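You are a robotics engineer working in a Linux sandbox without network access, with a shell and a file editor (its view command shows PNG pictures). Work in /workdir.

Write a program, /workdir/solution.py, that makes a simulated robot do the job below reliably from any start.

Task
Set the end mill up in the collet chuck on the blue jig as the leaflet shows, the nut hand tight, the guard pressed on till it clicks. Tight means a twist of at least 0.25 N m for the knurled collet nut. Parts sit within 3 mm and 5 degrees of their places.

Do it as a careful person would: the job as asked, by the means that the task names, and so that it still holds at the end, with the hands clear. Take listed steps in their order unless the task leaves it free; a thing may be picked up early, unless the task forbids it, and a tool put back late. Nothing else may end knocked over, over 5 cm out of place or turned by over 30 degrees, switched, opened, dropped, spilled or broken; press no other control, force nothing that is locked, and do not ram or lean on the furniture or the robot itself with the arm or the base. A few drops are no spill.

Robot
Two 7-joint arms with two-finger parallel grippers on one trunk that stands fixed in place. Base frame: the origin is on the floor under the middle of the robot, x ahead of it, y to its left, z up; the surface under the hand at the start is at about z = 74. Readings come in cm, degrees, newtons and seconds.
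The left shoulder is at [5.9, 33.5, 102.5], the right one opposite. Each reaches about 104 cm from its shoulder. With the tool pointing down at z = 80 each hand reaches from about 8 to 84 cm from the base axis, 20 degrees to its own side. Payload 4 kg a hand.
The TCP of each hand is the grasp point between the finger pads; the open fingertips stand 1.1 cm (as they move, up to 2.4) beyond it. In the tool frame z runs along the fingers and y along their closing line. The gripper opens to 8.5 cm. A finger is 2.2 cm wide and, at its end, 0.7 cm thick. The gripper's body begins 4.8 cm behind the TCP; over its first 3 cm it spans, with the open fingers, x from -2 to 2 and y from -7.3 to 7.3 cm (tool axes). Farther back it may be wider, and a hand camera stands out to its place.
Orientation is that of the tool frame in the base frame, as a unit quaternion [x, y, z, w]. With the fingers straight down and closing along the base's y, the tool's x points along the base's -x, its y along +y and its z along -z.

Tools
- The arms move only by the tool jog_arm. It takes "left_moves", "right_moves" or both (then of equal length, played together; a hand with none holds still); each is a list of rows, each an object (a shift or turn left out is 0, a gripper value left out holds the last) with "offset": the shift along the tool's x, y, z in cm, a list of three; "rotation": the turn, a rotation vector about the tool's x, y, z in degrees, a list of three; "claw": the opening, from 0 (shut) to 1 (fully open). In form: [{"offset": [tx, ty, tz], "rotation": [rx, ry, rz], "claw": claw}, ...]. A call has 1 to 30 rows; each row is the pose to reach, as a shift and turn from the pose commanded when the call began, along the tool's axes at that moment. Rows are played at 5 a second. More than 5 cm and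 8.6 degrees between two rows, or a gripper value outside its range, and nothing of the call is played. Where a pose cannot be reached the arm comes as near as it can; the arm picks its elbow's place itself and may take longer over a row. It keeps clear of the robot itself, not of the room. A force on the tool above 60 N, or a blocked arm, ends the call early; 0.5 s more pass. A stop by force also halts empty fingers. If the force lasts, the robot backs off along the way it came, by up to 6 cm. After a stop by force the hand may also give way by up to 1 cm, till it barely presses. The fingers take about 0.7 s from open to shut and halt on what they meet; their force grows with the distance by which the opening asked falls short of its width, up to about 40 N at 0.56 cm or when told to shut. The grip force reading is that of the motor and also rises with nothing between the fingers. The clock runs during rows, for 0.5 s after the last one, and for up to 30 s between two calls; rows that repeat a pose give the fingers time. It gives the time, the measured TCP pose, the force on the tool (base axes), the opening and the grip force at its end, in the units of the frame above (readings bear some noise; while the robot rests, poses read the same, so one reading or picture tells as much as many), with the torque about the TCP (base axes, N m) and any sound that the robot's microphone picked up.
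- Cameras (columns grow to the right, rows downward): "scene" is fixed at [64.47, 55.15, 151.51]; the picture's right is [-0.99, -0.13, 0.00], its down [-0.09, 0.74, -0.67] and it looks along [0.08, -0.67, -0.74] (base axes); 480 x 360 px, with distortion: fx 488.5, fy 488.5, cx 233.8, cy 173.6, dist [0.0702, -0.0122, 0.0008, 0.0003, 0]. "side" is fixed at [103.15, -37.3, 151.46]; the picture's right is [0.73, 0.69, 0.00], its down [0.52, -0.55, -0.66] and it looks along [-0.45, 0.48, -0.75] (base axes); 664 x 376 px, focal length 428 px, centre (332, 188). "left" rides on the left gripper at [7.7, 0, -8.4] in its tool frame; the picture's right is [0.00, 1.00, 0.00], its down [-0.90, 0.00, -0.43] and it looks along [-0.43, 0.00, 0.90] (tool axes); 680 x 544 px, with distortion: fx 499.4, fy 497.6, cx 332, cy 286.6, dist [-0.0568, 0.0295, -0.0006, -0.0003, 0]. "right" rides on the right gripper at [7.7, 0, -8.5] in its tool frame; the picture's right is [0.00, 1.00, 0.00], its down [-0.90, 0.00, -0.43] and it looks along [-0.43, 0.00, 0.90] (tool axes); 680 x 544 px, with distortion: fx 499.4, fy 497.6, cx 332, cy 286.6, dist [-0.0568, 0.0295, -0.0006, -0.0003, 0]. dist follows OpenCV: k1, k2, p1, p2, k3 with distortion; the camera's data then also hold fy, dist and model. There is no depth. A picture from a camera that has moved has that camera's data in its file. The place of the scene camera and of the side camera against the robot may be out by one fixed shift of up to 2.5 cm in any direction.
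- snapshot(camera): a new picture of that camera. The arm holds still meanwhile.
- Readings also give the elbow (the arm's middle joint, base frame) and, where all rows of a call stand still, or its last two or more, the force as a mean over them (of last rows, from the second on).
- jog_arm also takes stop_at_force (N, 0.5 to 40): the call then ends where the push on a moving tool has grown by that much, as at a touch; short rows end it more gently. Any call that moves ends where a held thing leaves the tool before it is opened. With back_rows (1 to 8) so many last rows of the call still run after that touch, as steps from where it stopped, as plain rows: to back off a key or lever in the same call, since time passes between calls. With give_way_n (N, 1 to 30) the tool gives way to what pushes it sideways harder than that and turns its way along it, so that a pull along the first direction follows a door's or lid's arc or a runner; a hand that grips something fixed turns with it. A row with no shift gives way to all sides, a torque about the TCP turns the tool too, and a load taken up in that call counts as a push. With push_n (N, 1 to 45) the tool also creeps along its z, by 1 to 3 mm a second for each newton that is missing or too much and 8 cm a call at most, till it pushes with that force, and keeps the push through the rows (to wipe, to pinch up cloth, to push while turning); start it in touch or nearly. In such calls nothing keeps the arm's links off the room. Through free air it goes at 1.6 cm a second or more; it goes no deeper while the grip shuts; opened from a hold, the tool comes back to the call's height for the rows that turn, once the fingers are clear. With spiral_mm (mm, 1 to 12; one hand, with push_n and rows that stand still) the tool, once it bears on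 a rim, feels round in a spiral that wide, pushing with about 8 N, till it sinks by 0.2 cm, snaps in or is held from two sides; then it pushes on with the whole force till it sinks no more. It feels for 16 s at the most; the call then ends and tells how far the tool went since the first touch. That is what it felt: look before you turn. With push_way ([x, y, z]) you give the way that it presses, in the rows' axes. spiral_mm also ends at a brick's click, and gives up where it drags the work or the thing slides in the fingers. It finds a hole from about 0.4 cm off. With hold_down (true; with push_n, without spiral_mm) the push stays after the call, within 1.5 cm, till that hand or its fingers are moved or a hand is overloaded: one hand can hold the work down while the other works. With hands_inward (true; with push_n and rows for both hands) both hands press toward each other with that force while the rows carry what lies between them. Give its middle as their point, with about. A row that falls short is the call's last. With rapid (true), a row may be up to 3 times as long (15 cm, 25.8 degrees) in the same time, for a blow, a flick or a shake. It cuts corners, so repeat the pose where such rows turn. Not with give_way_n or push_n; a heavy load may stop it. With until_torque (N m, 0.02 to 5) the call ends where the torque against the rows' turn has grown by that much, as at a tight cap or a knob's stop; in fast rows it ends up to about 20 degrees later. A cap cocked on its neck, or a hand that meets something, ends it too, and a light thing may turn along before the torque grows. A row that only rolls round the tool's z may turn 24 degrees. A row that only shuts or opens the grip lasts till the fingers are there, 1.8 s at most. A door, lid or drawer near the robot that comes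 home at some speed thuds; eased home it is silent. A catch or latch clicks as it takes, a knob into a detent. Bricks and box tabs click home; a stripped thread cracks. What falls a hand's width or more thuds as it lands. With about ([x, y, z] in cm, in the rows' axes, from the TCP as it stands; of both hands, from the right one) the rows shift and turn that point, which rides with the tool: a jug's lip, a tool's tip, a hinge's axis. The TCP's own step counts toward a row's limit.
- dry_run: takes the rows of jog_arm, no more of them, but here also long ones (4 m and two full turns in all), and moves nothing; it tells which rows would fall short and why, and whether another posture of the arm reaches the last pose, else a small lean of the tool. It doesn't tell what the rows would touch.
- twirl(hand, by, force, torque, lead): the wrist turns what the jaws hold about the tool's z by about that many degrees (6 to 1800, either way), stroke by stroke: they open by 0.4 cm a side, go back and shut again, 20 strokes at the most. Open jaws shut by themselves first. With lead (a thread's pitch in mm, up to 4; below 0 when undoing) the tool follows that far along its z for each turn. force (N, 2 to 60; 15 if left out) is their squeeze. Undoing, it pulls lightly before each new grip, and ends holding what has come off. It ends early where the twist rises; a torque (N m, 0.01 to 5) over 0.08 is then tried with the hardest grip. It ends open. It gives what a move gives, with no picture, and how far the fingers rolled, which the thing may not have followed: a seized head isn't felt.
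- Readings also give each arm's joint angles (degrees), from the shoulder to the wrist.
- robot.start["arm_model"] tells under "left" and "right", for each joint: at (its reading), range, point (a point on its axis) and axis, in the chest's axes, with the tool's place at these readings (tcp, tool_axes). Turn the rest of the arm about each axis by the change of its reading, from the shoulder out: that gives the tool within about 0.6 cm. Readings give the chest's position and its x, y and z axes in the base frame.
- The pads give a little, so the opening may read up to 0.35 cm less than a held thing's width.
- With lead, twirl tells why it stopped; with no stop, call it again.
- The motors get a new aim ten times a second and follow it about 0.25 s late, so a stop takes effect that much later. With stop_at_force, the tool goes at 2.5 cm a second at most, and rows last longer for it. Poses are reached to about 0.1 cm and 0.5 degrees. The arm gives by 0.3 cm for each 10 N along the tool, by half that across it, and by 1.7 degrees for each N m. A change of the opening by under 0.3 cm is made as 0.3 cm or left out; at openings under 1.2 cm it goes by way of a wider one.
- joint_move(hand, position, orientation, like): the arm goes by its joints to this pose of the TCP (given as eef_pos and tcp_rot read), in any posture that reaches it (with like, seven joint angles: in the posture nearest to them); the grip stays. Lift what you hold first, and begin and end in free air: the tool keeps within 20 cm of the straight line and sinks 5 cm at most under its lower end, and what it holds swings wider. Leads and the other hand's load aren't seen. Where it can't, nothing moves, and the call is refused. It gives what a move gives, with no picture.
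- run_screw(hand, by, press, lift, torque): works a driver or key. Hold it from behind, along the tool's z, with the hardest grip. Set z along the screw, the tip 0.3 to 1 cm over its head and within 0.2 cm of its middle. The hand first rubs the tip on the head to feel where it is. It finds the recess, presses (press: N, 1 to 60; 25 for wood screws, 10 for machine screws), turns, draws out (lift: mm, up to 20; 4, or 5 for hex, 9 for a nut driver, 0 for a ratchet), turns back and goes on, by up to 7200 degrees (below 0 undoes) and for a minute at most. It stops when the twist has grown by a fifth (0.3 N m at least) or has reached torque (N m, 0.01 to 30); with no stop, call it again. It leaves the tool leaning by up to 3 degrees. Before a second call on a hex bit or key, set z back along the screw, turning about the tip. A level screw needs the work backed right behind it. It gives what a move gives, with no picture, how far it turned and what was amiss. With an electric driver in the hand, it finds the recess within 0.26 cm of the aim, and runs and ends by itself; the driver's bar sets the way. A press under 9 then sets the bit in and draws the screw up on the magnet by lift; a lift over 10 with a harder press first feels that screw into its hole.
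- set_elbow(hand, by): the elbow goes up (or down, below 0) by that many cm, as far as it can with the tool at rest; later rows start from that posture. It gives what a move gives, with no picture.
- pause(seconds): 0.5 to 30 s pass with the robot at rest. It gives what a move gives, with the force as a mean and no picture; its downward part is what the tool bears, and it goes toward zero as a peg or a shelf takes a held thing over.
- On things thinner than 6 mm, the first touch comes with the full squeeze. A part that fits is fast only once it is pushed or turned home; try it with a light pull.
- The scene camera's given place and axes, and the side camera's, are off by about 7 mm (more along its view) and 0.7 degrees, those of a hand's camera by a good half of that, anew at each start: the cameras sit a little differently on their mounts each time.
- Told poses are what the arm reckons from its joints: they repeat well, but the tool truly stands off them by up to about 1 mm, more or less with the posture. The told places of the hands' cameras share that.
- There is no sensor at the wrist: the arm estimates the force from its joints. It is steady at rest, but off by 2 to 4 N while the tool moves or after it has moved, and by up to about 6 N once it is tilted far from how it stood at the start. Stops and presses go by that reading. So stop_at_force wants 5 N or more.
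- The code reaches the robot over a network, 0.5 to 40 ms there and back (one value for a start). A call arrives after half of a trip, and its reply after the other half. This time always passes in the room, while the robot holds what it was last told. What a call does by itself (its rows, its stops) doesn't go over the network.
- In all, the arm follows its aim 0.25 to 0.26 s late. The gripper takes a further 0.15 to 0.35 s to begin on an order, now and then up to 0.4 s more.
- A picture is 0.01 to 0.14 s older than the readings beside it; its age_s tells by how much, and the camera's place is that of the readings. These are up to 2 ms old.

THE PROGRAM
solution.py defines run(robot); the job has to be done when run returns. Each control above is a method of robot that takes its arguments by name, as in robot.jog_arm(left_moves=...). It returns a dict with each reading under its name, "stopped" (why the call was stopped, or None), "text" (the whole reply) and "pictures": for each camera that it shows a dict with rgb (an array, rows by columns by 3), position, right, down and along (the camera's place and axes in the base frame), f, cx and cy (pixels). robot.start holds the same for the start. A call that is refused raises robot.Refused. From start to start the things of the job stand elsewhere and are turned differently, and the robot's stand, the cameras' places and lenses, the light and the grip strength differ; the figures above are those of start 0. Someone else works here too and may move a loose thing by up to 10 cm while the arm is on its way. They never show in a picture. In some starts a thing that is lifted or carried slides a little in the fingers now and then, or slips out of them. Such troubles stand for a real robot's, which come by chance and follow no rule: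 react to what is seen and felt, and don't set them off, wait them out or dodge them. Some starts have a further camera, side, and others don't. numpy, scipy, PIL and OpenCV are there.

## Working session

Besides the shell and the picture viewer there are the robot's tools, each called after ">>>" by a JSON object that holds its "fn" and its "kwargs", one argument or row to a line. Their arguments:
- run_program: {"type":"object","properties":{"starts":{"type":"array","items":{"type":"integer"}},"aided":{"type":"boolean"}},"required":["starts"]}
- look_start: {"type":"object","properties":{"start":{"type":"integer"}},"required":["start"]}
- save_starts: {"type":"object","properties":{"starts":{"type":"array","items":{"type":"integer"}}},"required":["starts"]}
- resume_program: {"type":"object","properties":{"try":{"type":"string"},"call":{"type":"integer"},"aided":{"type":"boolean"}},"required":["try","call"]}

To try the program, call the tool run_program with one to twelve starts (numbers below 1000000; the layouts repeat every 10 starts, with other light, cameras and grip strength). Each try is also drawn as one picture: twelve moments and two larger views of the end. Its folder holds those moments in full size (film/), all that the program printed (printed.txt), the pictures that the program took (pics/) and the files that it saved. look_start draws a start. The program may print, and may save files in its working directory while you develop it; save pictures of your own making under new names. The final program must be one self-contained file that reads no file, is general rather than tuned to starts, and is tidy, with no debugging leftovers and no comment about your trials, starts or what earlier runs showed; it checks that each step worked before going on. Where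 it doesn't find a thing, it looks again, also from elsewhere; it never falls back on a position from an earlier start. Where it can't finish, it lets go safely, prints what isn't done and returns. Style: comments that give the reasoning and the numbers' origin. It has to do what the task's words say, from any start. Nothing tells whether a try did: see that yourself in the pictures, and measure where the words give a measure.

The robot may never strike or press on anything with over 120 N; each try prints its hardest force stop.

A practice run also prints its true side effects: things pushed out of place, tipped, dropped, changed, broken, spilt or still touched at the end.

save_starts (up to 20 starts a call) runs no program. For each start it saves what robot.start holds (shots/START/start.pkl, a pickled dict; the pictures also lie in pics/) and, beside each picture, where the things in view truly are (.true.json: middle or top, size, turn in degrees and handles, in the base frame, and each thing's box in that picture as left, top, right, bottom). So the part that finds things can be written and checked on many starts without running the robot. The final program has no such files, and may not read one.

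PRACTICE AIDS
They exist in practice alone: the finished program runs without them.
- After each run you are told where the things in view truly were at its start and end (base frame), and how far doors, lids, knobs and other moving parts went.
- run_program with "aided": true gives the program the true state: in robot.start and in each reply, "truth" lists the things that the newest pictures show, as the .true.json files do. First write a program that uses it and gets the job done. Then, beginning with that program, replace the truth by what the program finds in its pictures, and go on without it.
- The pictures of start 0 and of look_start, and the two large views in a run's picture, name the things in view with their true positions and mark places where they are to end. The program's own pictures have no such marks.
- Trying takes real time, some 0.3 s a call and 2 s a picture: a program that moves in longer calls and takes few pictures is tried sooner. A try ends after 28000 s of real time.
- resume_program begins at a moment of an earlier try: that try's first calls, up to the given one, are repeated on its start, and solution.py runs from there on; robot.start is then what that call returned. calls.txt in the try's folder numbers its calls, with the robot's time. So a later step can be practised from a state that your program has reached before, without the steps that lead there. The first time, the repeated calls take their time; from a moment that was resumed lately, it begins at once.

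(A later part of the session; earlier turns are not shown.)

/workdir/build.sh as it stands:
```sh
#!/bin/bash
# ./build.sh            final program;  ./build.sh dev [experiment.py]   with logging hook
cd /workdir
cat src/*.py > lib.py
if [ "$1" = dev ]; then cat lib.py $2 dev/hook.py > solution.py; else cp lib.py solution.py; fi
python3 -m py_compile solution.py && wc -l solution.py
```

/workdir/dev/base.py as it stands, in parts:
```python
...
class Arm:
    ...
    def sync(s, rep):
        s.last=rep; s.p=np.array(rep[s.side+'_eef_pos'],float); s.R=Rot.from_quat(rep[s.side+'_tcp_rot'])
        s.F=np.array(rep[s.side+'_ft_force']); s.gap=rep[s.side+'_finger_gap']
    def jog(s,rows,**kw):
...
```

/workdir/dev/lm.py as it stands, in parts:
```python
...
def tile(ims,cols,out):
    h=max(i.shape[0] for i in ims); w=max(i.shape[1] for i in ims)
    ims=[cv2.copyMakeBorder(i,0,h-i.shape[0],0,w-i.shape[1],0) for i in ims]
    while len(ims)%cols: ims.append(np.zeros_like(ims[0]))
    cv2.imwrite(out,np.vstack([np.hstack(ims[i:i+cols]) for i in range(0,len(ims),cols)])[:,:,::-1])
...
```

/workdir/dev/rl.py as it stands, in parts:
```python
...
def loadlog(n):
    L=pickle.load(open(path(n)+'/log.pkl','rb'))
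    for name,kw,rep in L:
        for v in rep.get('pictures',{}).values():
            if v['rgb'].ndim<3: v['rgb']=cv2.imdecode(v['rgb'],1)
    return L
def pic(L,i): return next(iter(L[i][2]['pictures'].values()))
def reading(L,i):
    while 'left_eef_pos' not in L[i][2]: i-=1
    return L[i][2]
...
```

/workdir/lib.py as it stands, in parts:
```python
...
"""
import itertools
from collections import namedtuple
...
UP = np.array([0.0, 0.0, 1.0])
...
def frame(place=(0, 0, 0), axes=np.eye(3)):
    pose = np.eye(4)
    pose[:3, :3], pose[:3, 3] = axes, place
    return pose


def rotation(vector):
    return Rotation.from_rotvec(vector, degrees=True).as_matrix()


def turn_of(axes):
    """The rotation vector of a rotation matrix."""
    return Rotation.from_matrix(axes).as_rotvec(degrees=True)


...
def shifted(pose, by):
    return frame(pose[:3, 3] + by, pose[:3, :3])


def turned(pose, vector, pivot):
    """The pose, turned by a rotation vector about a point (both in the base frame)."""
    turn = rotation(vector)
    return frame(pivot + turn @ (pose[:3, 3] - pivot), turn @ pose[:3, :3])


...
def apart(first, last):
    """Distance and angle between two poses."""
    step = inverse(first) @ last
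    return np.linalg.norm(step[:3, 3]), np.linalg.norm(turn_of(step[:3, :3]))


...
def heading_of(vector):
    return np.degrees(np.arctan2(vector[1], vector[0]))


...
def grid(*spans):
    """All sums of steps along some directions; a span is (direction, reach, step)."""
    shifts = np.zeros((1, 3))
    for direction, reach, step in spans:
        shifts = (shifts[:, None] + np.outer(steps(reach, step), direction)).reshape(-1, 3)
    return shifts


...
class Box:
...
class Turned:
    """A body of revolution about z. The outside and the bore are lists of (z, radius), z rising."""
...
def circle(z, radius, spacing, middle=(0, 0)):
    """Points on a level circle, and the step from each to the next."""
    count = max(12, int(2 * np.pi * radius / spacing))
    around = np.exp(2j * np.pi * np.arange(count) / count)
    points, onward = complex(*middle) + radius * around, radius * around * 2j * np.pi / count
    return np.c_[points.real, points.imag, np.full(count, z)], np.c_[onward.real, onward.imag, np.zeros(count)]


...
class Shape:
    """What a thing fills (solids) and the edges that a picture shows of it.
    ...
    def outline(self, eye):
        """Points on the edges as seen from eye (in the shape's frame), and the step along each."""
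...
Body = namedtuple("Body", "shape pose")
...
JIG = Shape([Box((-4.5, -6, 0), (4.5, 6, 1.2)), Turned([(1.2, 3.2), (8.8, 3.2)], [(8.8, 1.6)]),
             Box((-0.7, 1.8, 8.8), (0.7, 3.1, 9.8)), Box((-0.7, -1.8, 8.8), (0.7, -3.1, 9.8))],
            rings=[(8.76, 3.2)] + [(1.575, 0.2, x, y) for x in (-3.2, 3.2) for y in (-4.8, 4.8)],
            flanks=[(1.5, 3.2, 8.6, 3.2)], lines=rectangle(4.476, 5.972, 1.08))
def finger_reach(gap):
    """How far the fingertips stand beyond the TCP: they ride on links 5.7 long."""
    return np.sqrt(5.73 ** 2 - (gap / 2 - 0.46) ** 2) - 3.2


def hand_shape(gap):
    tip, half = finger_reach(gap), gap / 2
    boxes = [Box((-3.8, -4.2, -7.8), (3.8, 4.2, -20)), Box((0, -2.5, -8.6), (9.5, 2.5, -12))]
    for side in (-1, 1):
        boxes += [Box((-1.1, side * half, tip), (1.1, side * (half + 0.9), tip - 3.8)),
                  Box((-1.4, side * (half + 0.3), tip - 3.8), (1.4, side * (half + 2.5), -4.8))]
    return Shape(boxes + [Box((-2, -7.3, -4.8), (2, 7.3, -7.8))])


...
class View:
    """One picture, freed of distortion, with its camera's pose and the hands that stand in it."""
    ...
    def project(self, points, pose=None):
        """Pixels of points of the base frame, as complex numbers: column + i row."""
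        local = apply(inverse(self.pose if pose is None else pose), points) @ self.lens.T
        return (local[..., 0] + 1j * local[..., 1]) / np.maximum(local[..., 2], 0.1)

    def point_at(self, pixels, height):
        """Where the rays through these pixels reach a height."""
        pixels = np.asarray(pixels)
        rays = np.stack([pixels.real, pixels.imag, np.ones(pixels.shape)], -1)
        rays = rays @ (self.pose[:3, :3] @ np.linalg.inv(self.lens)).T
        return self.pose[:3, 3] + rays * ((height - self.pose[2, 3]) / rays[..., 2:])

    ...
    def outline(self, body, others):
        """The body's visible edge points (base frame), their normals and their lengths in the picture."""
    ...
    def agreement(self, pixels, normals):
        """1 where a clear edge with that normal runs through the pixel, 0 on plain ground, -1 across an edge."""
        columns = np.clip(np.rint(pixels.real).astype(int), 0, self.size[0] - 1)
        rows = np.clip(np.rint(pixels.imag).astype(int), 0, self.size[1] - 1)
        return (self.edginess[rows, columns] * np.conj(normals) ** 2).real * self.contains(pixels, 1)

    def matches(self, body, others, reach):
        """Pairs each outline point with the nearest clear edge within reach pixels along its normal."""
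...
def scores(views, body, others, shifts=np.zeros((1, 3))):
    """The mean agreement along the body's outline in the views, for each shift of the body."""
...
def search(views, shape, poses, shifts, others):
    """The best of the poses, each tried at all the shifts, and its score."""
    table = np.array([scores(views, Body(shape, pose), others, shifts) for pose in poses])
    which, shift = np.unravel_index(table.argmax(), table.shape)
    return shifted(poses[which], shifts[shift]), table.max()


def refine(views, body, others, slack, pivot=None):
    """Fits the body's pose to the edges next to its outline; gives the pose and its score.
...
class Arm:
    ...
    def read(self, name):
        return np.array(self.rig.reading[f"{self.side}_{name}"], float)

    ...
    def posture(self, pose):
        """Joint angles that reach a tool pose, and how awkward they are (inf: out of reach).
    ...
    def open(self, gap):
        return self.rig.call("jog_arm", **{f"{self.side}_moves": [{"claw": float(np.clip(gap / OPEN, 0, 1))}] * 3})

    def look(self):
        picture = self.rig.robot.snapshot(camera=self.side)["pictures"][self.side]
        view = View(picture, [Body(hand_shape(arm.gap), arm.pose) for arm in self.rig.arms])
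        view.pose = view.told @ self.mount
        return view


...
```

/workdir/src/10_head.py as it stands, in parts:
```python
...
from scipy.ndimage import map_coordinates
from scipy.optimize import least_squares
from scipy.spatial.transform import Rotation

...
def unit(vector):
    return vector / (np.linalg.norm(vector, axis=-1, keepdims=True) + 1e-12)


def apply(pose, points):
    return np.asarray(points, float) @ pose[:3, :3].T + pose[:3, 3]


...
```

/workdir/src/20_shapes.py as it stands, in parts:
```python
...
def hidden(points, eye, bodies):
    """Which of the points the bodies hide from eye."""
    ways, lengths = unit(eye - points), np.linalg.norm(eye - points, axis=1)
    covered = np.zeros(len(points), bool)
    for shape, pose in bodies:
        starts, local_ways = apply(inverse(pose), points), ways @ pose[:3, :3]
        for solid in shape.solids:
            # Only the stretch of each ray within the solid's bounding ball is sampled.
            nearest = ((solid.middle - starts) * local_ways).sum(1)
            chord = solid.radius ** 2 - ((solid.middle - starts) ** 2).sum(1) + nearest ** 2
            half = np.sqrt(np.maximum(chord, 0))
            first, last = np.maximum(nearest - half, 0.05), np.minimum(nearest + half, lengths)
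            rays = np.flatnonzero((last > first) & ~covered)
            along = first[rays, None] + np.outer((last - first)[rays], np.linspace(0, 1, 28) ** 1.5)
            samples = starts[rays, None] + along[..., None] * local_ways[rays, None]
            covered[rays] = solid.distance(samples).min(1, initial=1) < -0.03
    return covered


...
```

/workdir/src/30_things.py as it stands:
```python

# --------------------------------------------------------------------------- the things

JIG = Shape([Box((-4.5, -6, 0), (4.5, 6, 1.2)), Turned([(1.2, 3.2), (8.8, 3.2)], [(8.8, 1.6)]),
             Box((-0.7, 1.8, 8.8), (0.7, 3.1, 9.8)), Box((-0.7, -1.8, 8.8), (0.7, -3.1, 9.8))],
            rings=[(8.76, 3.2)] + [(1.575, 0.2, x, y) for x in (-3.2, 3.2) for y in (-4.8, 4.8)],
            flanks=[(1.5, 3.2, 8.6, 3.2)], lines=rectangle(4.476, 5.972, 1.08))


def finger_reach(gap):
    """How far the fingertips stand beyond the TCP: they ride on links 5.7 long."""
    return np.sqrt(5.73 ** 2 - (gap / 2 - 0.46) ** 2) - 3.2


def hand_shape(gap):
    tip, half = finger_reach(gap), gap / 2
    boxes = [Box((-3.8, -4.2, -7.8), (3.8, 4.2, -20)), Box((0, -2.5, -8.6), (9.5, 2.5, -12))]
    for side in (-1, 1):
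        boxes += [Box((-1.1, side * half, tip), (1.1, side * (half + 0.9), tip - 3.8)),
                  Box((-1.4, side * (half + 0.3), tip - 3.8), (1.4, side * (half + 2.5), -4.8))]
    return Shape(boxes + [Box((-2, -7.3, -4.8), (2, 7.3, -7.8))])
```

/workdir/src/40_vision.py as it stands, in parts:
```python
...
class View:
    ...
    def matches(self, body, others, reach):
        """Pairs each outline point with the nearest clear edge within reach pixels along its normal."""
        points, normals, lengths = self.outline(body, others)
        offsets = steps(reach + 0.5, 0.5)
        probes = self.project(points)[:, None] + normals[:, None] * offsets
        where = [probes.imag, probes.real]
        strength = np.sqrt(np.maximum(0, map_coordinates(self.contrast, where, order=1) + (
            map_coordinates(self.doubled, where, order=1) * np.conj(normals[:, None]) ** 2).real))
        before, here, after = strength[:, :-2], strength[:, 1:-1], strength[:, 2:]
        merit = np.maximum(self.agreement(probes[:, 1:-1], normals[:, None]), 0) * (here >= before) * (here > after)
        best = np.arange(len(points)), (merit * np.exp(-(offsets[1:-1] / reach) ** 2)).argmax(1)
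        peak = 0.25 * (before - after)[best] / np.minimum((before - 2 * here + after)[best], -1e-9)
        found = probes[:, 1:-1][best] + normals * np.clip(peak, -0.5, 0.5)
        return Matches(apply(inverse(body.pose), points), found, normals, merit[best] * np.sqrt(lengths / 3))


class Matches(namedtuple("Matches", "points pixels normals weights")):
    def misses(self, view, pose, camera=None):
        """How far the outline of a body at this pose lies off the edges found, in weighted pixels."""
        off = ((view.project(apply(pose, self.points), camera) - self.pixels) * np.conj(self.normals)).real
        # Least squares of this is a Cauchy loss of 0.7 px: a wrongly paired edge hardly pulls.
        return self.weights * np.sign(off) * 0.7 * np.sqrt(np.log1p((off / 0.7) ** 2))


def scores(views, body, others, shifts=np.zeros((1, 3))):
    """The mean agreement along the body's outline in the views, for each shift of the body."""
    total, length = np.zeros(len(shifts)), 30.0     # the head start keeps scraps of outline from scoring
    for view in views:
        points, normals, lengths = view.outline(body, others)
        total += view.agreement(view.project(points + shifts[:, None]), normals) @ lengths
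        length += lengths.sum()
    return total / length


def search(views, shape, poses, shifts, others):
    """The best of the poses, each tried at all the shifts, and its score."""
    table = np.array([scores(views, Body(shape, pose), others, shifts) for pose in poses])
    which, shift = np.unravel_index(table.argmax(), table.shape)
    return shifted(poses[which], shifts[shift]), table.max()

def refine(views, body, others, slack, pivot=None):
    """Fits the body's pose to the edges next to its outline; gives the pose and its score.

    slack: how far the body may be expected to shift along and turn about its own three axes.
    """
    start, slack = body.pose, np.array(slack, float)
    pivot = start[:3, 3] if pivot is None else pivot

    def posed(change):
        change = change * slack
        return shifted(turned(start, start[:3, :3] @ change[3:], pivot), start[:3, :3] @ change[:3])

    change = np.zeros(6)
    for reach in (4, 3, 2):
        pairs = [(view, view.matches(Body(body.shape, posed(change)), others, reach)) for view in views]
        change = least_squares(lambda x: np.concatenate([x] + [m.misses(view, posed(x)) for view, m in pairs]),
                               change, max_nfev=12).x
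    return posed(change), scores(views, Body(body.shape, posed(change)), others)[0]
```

View /tmp/a.png

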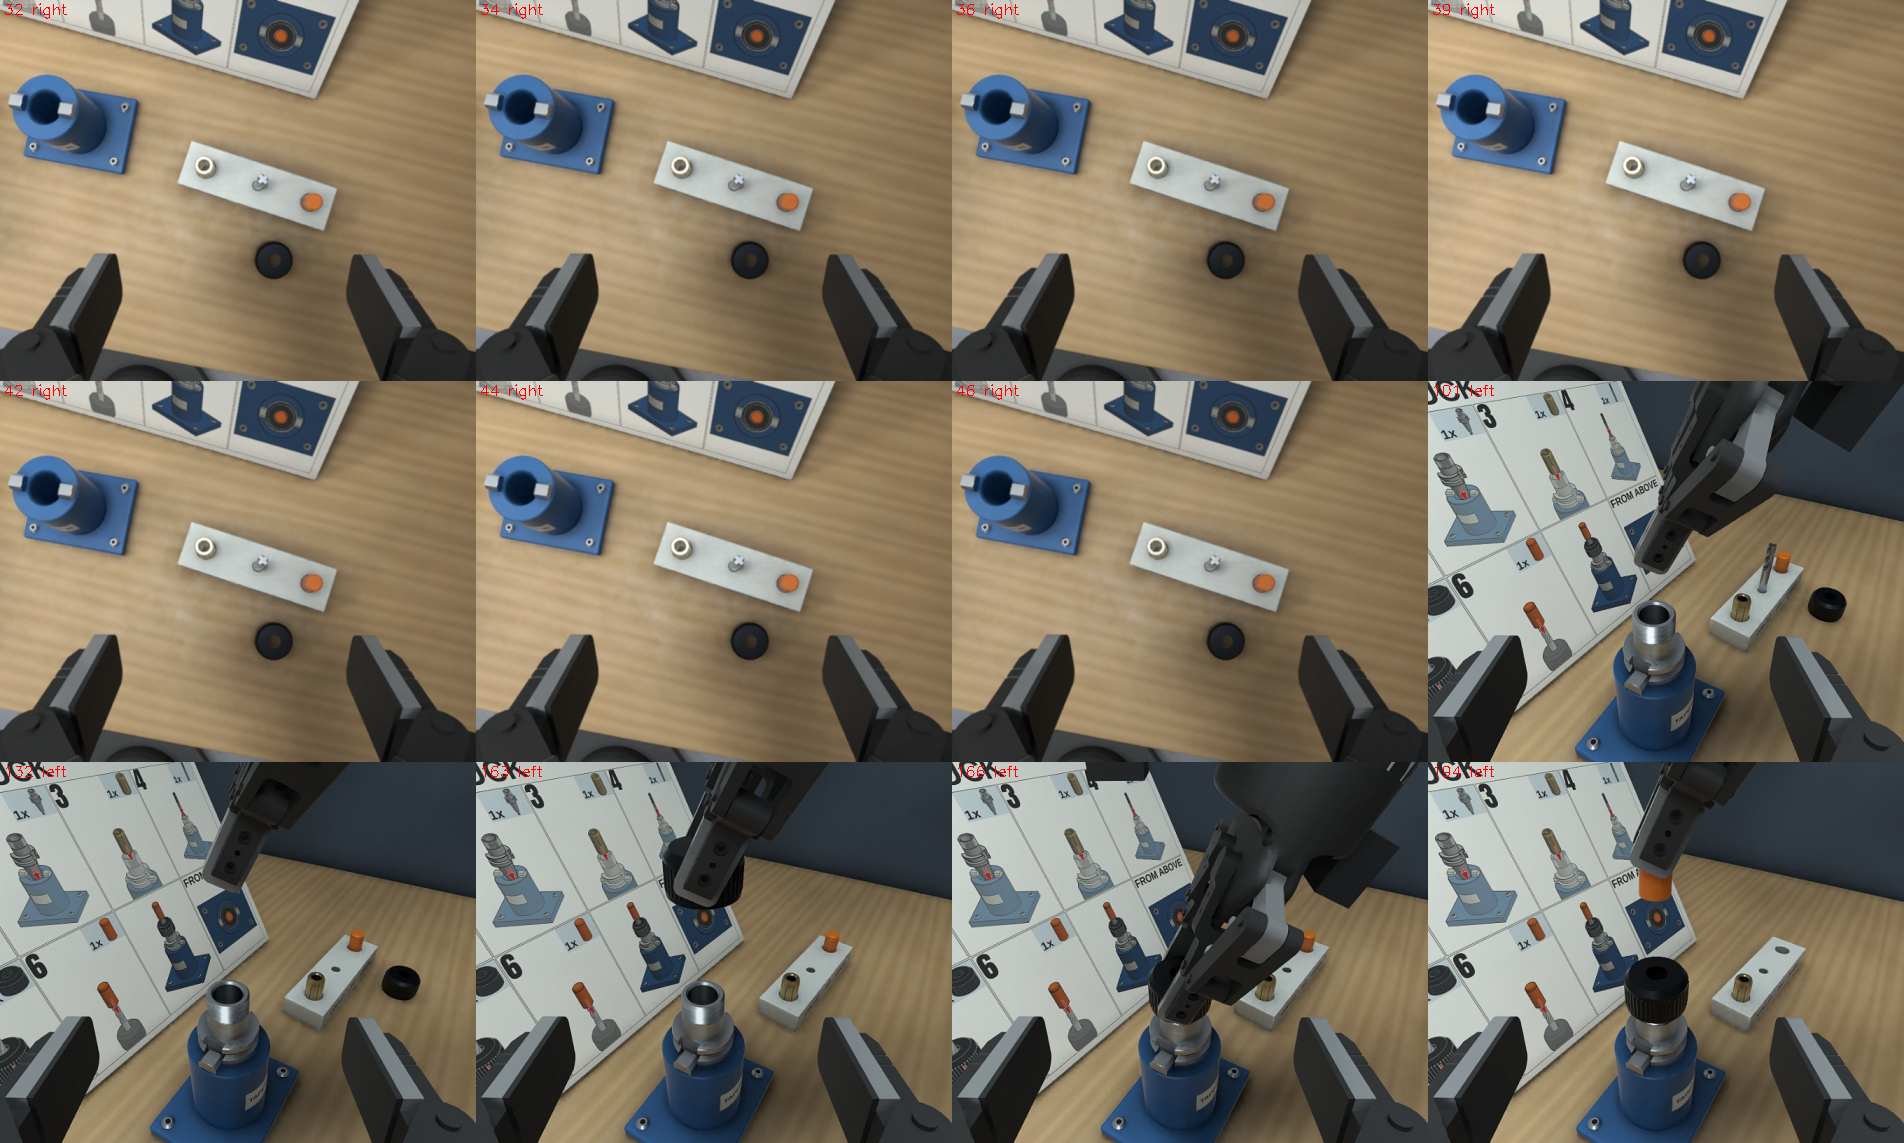

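```bash
cd /workdir && python3 - <<'E'
import re
s=open('src/30_things.py').read()
a=s.index('def hand_shape')
s=s[:a]+'''@functools.lru_cache(maxsize=None)
def hand_shape(gap):
    """A hand at an opening (rounded by the caller): sizes from the task, and from pictures of it."""
    tip, half = finger_reach(gap), gap / 2
    solids = [Turned([(-36, 4.7), (-13.5, 4.7), (-13.4, 4.2), (-8.5, 4.2)]),           # wrist and body
              Box((-3.5, -4, -8.5), (3.5, 4, -6.5)),
              Box((6, -2.2, -8.6), (10, 2.2, -12.5)), Box((-7.3, -2.2, -7.8), (0, 2.2, -12))]   # cameras
    for side in (-1, 1):
        solids += [Box((-1.1, side * half, tip), (1.1, side * (half + 0.9), tip - 1.5)),
                   Box((-1.1, side * half, tip - 1.5), (1.1, side * (half + 1.5), tip - 3.8)),
                   Box((-1.5, side * half, tip - 3.8), (1.5, side * (half + 3.1), tip - 5.8)),
                   Box((-2, side * 0.7, tip - 5.8), (2, side * max(half + 3.1, 6.5), -9))]
    return Shape(solids)

'''
open('src/30_things.py','w').write(s)
s=open('src/10_head.py').read().replace('import itertools','import functools\nimport itertools'); open('src/10_head.py','w').write(s)
s=open('src/50_arm.py').read().replace('hand_shape(arm.gap)','hand_shape(round(arm.gap, 1))'); open('src/50_arm.py','w').write(s)
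E
cat >> src/40_vision.py <<'E'

def blobs(view, mask, height, least, most):
    """The middles, at that height, of the mask's patches that cover least to most square cm there."""
    mask = cv2.morphologyEx(mask.astype(np.uint8), cv2.MORPH_OPEN, np.ones((3, 3), np.uint8))
    middles = []
    for contour in cv2.findContours(mask, cv2.RETR_EXTERNAL, cv2.CHAIN_APPROX_SIMPLE)[0]:
        rim = view.point_at(contour[:, 0] @ [1, 1j], height)[:, :2].astype(np.float32)
        if least < cv2.contourArea(rim) < most:
            middles.append(np.r_[cv2.minAreaRect(rim)[0], height])
    return middles


def calibrate(views, jig):
    """Fits the jig's pose and both cameras' seats on the hands to (arm, view) pairs that show the jig.

    A camera sits off its told place by the same amount in all views, while the jig stands still:
    views from different sides tell the two apart. Gives the jig's pose and its score in each view.
    """
    arms = list(dict.fromkeys(arm for arm, _ in views))
    # The unknowns in units of their spread: the jig's place and heading; per camera 0.5 cm and
    # 0.5 degrees; per view 0.04 cm for what the arm reckons wrongly in that posture.
    spread = np.r_[1, 1, 0.3, 3, np.full(6 * len(arms), 0.5), np.full(3 * len(views), 0.04)]

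    def unpack(change):
        change = change * spread
        seats = change[4:4 + 6 * len(arms)].reshape(-1, 2, 3)
        mounts = {arm: frame(shift, rotation(turn)) for arm, (shift, turn) in zip(arms, seats)}
        cameras = [shifted(view.told @ mounts[arm], off)
                   for (arm, view), off in zip(views, change[4 + 6 * len(arms):].reshape(-1, 3))]
        return shifted(turned(jig, change[3] * UP, jig[:3, 3]), change[:3]), mounts, cameras

    def misses(change, pairs):
        pose, _, cameras = unpack(change)
        # Neighbouring edge points err alike, so the spreads count several times over.
        return np.concatenate([3 * change] + [found.misses(view, pose, camera)
                                              for (_, view), found, camera in zip(views, pairs, cameras)])

    pairs = []
    for _, view in views:       # at first each view is matched to the jig on its own
        shifts = grid((view.pose[:3, 0], 2, 0.1), (view.pose[:3, 1], 2, 0.1), (view.pose[:3, 2], 1, 0.5))
        pose, _ = search([view], JIG, [jig], shifts, [])
        pose, _ = refine([view], Body(JIG, pose), [], [0.5, 0.5, 0.5, 1, 1, 2])
        pairs.append(view.matches(Body(JIG, pose), [], 2))
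    change = np.zeros(len(spread))
    for _ in range(2):
        change = least_squares(misses, change, args=(pairs,), max_nfev=25).x
        pose, mounts, cameras = unpack(change)
        for (_, view), camera in zip(views, cameras):
            view.pose = camera
        pairs = [view.matches(Body(JIG, pose), [], 2) for _, view in views]
    for arm in arms:
        arm.mount = mounts[arm]
    return pose, [scores([view], Body(JIG, pose), [])[0] for _, view in views]

E
cat > dev/dv.py <<'E'
"""offline views + overlays"""
from rl import *
from lib import *
import lib,time
class FA:
    def __init__(s,side): s.side=side; s.mount=np.eye(4)
ARMS={'left':FA('left'),'right':FA('right')}
def hands(r): return [Body(hand_shape(round(r[s+'_finger_gap'],1)),frame(r[s+'_eef_pos'],Rotation.from_quat(r[s+'_tcp_rot']).as_matrix())) for s in('left','right')]
def mk(L,i):
    v=View(pic(L,i),hands(reading(L,i))); v.side=L[i][1]['camera']; v.pose=v.told@ARMS[v.side].mount; v.i=i; return v
def overlay(v,bodies,others=(),size=None,sc=3,mid=None,text=''):
    P=[v.outline(b,[o for o in list(others)+list(bodies) if o is not b]) for b in bodies]
    px=np.concatenate([v.project(p[0]) for p in P]); nm=np.concatenate([p[1] for p in P]); ag=v.agreement(px,nm)
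    if mid is None: mid=(px.real.min()+px.real.max())/2+1j*(px.imag.min()+px.imag.max())/2 if len(px) else 340+270j
    if size is None: size=max(np.ptp(px.real),np.ptp(px.imag))+30 if len(px) else 400; sc=480/size
    W=int(size*sc); M=np.array([[sc,0,W/2-sc*mid.real],[0,sc,W/2-sc*mid.imag]])
    im=cv2.warpAffine(v.rgb,M,(W,W),flags=cv2.INTER_CUBIC); im=np.clip(255*(np.maximum(im,0)/255)**.75,0,255).astype(np.uint8)
    for p,a in zip(px,ag):
        q=M@[p.real,p.imag,1]; cv2.circle(im,(int(q[0]*16),int(q[1]*16)),16,(0,255,0) if a>.4 else (255,0,0),-1,cv2.LINE_AA,4)
    if getattr(v,'pose')[2,1]>0.3: im=im[::-1,::-1].copy()
    cv2.putText(im,f"{getattr(v,'i','')} {text}",(3,14),0,0.5,(255,255,0),1); return im
def showmount():
    for a in ARMS.values(): print(a.side,a.mount[:3,3],turn_of(a.mount[:3,:3]))
E
./build.sh; cat > /tmp/t.py <<'E'
from dv import *
np.set_printoptions(precision=3)
L=loadlog(15)
V=[mk(L,i) for i in [4,6,8,10,12,14,16,19,21,23,25,27]]
t=time.time()
for v in V[:2]:
    r,g,b=v.rgb.transpose(2,0,1)
    for m in blobs(v,b>1.35*r,78,30,400):
        P,s=search([v],JIG,[frame(m-4*UP,rotation(a*UP)) for a in range(-90,90,4)],grid(([1,0,0],3,.3),([0,1,0],3,.3)),[])
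        P,s2=refine([v],Body(JIG,P),[],[1,1,.1,.01,.01,3]); print(m,P[:3,3],heading_of(P[:3,0]),s,s2,time.time()-t)
        if s2>.5: J=P
J,sc=calibrate([(ARMS[v.side],v) for v in V],J); print(J[:3,3],heading_of(J[:3,0]),np.round(sc,2),time.time()-t); showmount()
for v in V: print(v.pose[:3,3]-(v.told@ARMS[v.side].mount)[:3,3])
pickle.dump((J,{k:a.mount for k,a in ARMS.items()}),open('/tmp/cal15.pkl','wb'))
tile([overlay(v,[Body(JIG,J)]) for v in V],4,'/tmp/a.png')
E
PYTHONPATH=dev python3 /tmp/t.py
```

```text
552 solution.pyTraceback (most recent call last):
  File "/tmp/t.py", line 1, in <module>
    from dv import *
  File "/workdir/dev/dv.py", line 2, in <module>
    from rl import *
  File "/workdir/dev/rl.py", line 3, in <module>
    import numpy as np, cv2
ModuleNotFoundError: No module named 'cv2'
```

View /tmp/a.png

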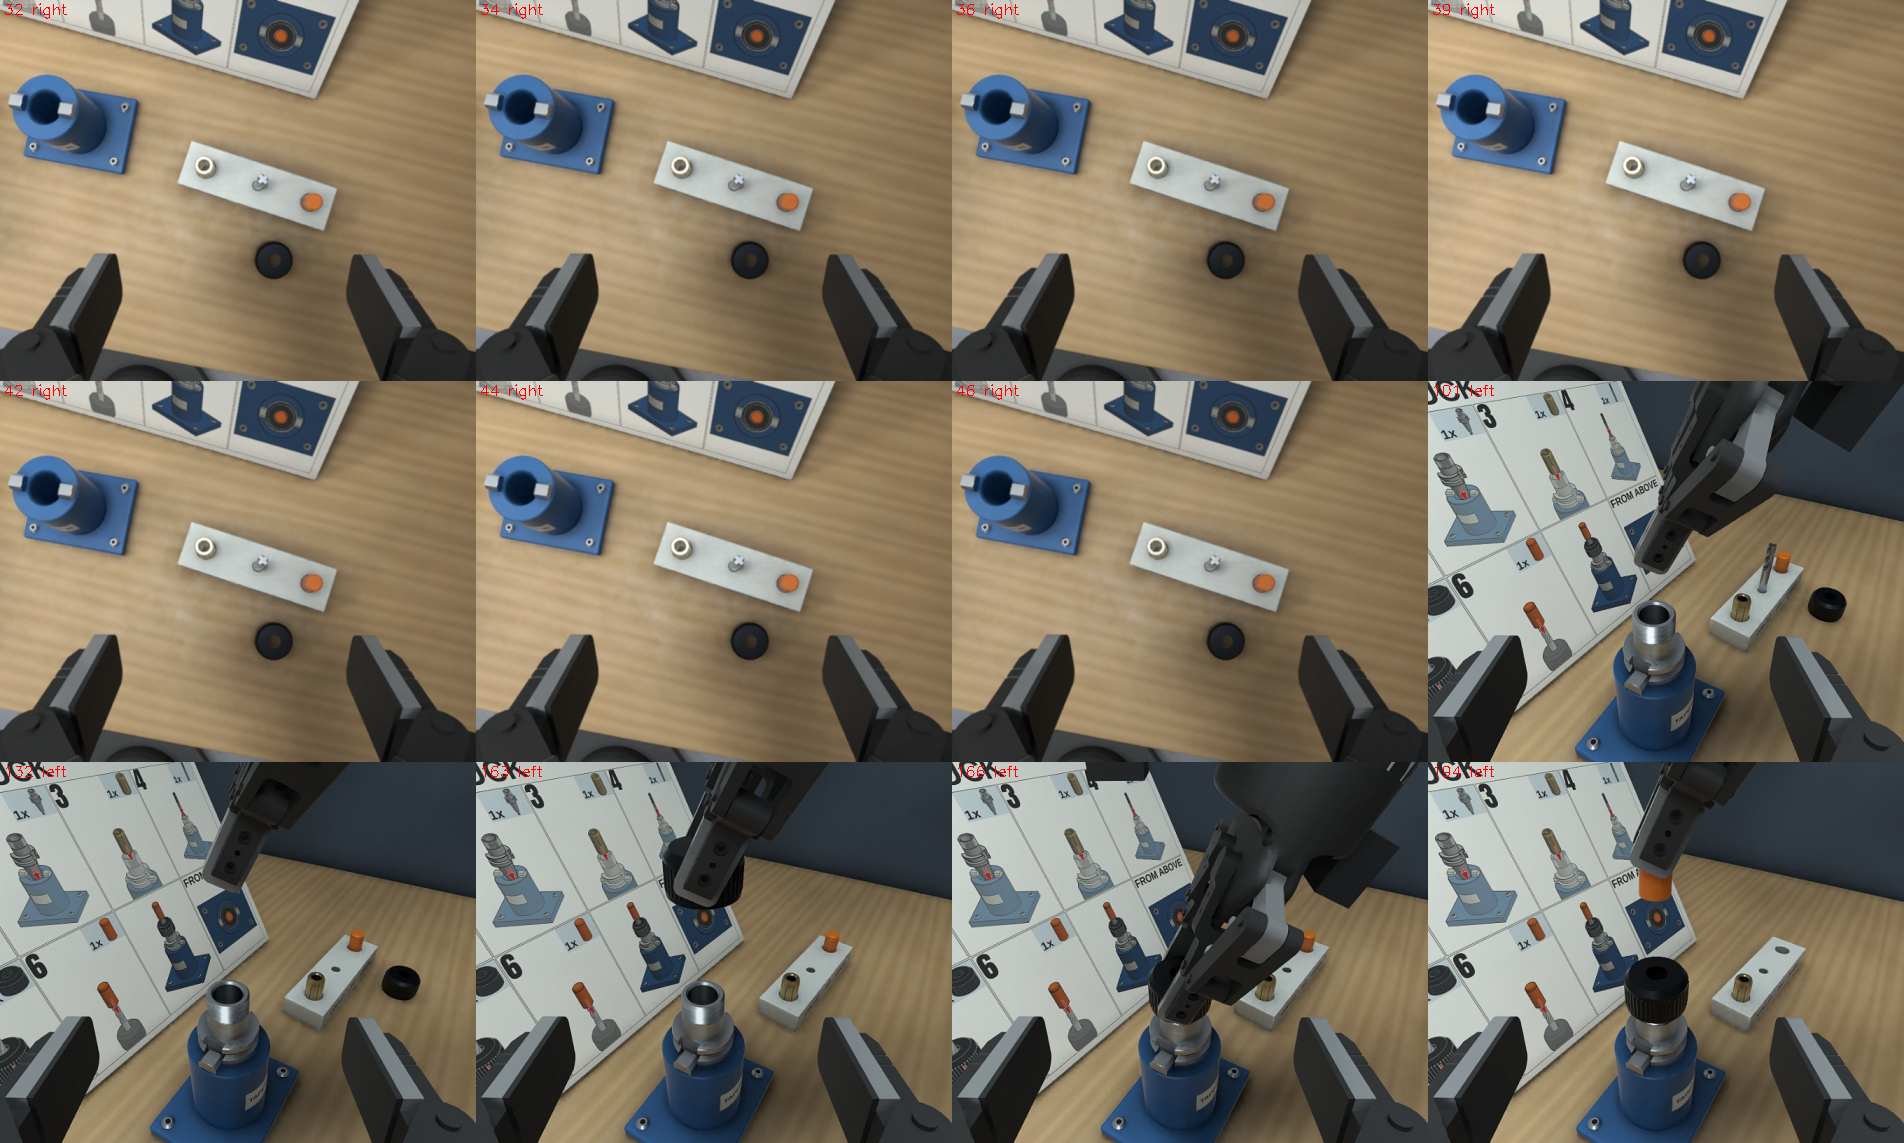

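```bash
cd /workdir && echo $PYTHONPATH && cat > py <<'E'
#!/bin/bash
cd /workdir; PYTHONPATH=$PYTHONPATH:/workdir/dev:/workdir OMP_NUM_THREADS=1 OPENBLAS_NUM_THREADS=1 exec python3 "$@"
E
chmod +x py; ./py /tmp/t.py
```

```text
[73.185  2.796 78.   ] [73.212  2.239 73.89 ] -1.6790210570034976 0.7382037201382082 0.7728748842910376 0.5789222717285156
[72.973  1.134 78.   ] [73.067  1.535 73.638] -0.29476693722842584 0.6939582506151101 0.7160358230101899 1.226698398590088
[ 86.207 -18.97   78.   ] [ 87.166 -20.992  74.013] 81.06489258041584 0.4238316694362973 0.37685035020344587 1.7607359886169434
[73.067  1.535 73.638] -0.29476693722842584 [0.28 0.72 0.15 0.32 0.18 0.25 0.19 0.23 0.35 0.34 0.33 0.32] 5.59061598777771
left [ 0. -0.  0.] [0. 0. 0.]
right [0. 0. 0.] [0. 0. 0.]
[0. 0. 0.]
[0. 0. 0.]
[0. 0. 0.]
[0. 0. 0.]
[0. 0. 0.]
[0. 0. 0.]
[0. 0. 0.]
[0. 0. 0.]
[0. 0. 0.]
[0. 0. 0.]
[0. 0. 0.]
[0. 0. 0.]
```

```bash
cd /workdir && cat > /tmp/t2.py <<'E'
from dv import *
import scipy.optimize as so
def ls(*a,**k):
    r=so.least_squares(*a,**k); print(len(r.x),r.status,r.nfev,r.cost,np.abs(r.x).max(),np.abs(r.jac).max(),r.fun.dtype); return r
lib.least_squares=ls
L=loadlog(15)
V=[mk(L,i) for i in [8,10,12,14]]
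J,sc=calibrate([(ARMS[v.side],v) for v in V],frame([73.067,1.535,73.638])); print(J[:3,3],sc)
E
./py /tmp/t2.py
```

```text
6 0 12 20.0045658389418 0.4661423932725726 11.849113528616726 float64
6 2 10 13.562393434157665 0.6311335024470367 11.856564906425774 float64
6 2 8 9.19130184029668 0.6519729165043715 11.831055159447715 float64
6 0 12 27.298396369186698 1.3818668309115967 11.130604985170066 float64
6 2 12 21.41269757260435 1.5995207308753856 11.108962170779705 float64
6 2 11 17.93984272531662 1.6169226586022034 11.01867539063096 float64
6 0 12 28.543360738795077 0.7032811557340495 10.637688737362623 float64
6 0 12 21.19366027053274 0.8619235237261553 10.568301471881568 float64
6 0 12 15.052254628352406 0.8647621836450288 10.541918204631656 float64
6 0 12 25.09187824077653 0.46416544194735715 5.787626948207617 float64
6 0 12 24.085309103735955 0.5760085232238531 5.8801174042746425 float64
6 0 12 22.23424349263925 0.6895639012118524 6.021312582073733 float64
22 2 22 173.8845029377243 1.236163295658575 23.913556625833735 float64
22 1 3 0.0 0.0 3.0 float64
[73.07  1.53 73.64] [np.float64(0.12336081092226603), np.float64(0.31719732857039645), np.float64(0.1688093391621586), np.float64(0.22836212140543488)]
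```

```bash
cd /workdir && python3 - <<'E'
s=open('src/20_shapes.py').read()
s=s.replace('''    ways, lengths = unit(eye - points), np.linalg.norm(eye - points, axis=1)
''','''    ways = unit(eye - points)
    lengths = np.linalg.norm(eye - points, axis=1) - 2      # a camera's own housing hides nothing
''')
open('src/20_shapes.py','w').write(s)
s=open('src/10_head.py').read().replace('from scipy.optimize import least_squares\n',''); open('src/10_head.py','w').write(s)
s=open('src/40_vision.py').read()
a=s.index('class Matches'); b=s.index('def scores')
s=s[:a]+'''class Matches(namedtuple("Matches", "points pixels normals weights")):
    def misses(self, view, pose, camera=None):
        """How many pixels the outline of a body at this pose lies off the edges found."""
        return ((view.project(apply(pose, self.points), camera) - self.pixels) * np.conj(self.normals)).real


def settle(misses, weights, change, stiffness):
    """Gauss-Newton on the misses, with a pull of the unknowns toward zero.

    Misses well over 0.7 px lose their weight (Cauchy), so a wrongly paired edge hardly counts.
    """
    nudges = 1e-3 * np.eye(len(change))
    off = misses(change)
    slopes = np.array([misses(change + nudge) - off for nudge in nudges]) * 1e3
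    for softness in (4, 2, 1, 0.7, 0.7, 0.7):
        pull = slopes * weights / (1 + (off / softness) ** 2)
        change = change - np.linalg.solve(pull @ slopes.T + stiffness * np.eye(len(change)),
                                          pull @ off + stiffness * change)
        off = misses(change)
    return change


'''+s[b:]
s=s.replace("merit[best] * np.sqrt(lengths / 3))","merit[best] ** 2 * lengths / 3)")
s=s.replace('''        pairs = [(view, view.matches(Body(body.shape, posed(change)), others, reach)) for view in views]
        change = least_squares(lambda x: np.concatenate([x] + [m.misses(view, posed(x)) for view, m in pairs]),
                               change, max_nfev=12).x
''','''        pairs = [view.matches(Body(body.shape, posed(change)), others, reach) for view in views]
        change = settle(lambda x: np.concatenate([found.misses(view, posed(x)) for view, found in zip(views, pairs)]),
                        np.concatenate([found.weights for found in pairs]), change, 1)
''')
s=s.replace('''    def misses(change, pairs):
        pose, _, cameras = unpack(change)
        # Neighbouring edge points err alike, so the spreads count several times over.
        return np.concatenate([3 * change] + [found.misses(view, pose, camera)
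                                              for (_, view), found, camera in zip(views, pairs, cameras)])
''','''    def misses(change):
        pose, _, cameras = unpack(change)
        return np.concatenate([found.misses(view, pose, camera)
                               for (_, view), found, camera in zip(views, pairs, cameras)])
''')
s=s.replace("        change = least_squares(misses, change, args=(pairs,), max_nfev=25).x\n","        change = settle(misses, np.concatenate([found.weights for found in pairs]), change, 2)\n")
open('src/40_vision.py','w').write(s)
E
./build.sh; ./py /tmp/t.py
```

```text
565 solution.py
[73.185  2.796 78.   ] [73.213  2.238 73.888] -1.679991754267581 0.7382037201382082 0.7728846208256728 0.5177478790283203
[72.973  1.134 78.   ] [73.061  1.544 73.616] -0.30491728797579376 0.6939582506151101 0.7222160981628235 1.0326969623565674
[ 86.207 -18.97   78.   ] [ 87.166 -20.999  74.015] 81.06047081186954 0.4238316694362973 0.37426500204495267 1.4819550514221191
[72.988  1.911 73.961] -0.167876106770032 [0.82 0.83 0.8  0.82 0.74 0.85 0.85 0.67 0.8  0.72 0.85 0.82] 4.011188507080078
left [ 0.662  0.51  -0.088] [ 0.653 -0.411  0.014]
right [-0.166  0.298 -1.303] [0.228 0.409 0.156]
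[ 0.     0.053 -0.019]
[-0.057 -0.091 -0.051]
[0.024 0.028 0.   ]
[ 0.084  0.015 -0.009]
[-0.045  0.022  0.034]
[-0.043  0.029 -0.045]
[-0.004 -0.037  0.011]
[ 0.017 -0.007  0.036]
[ 0.082 -0.     0.019]
[-0.034 -0.038 -0.013]
[-0.049 -0.008  0.014]
[0.024 0.034 0.017]
```

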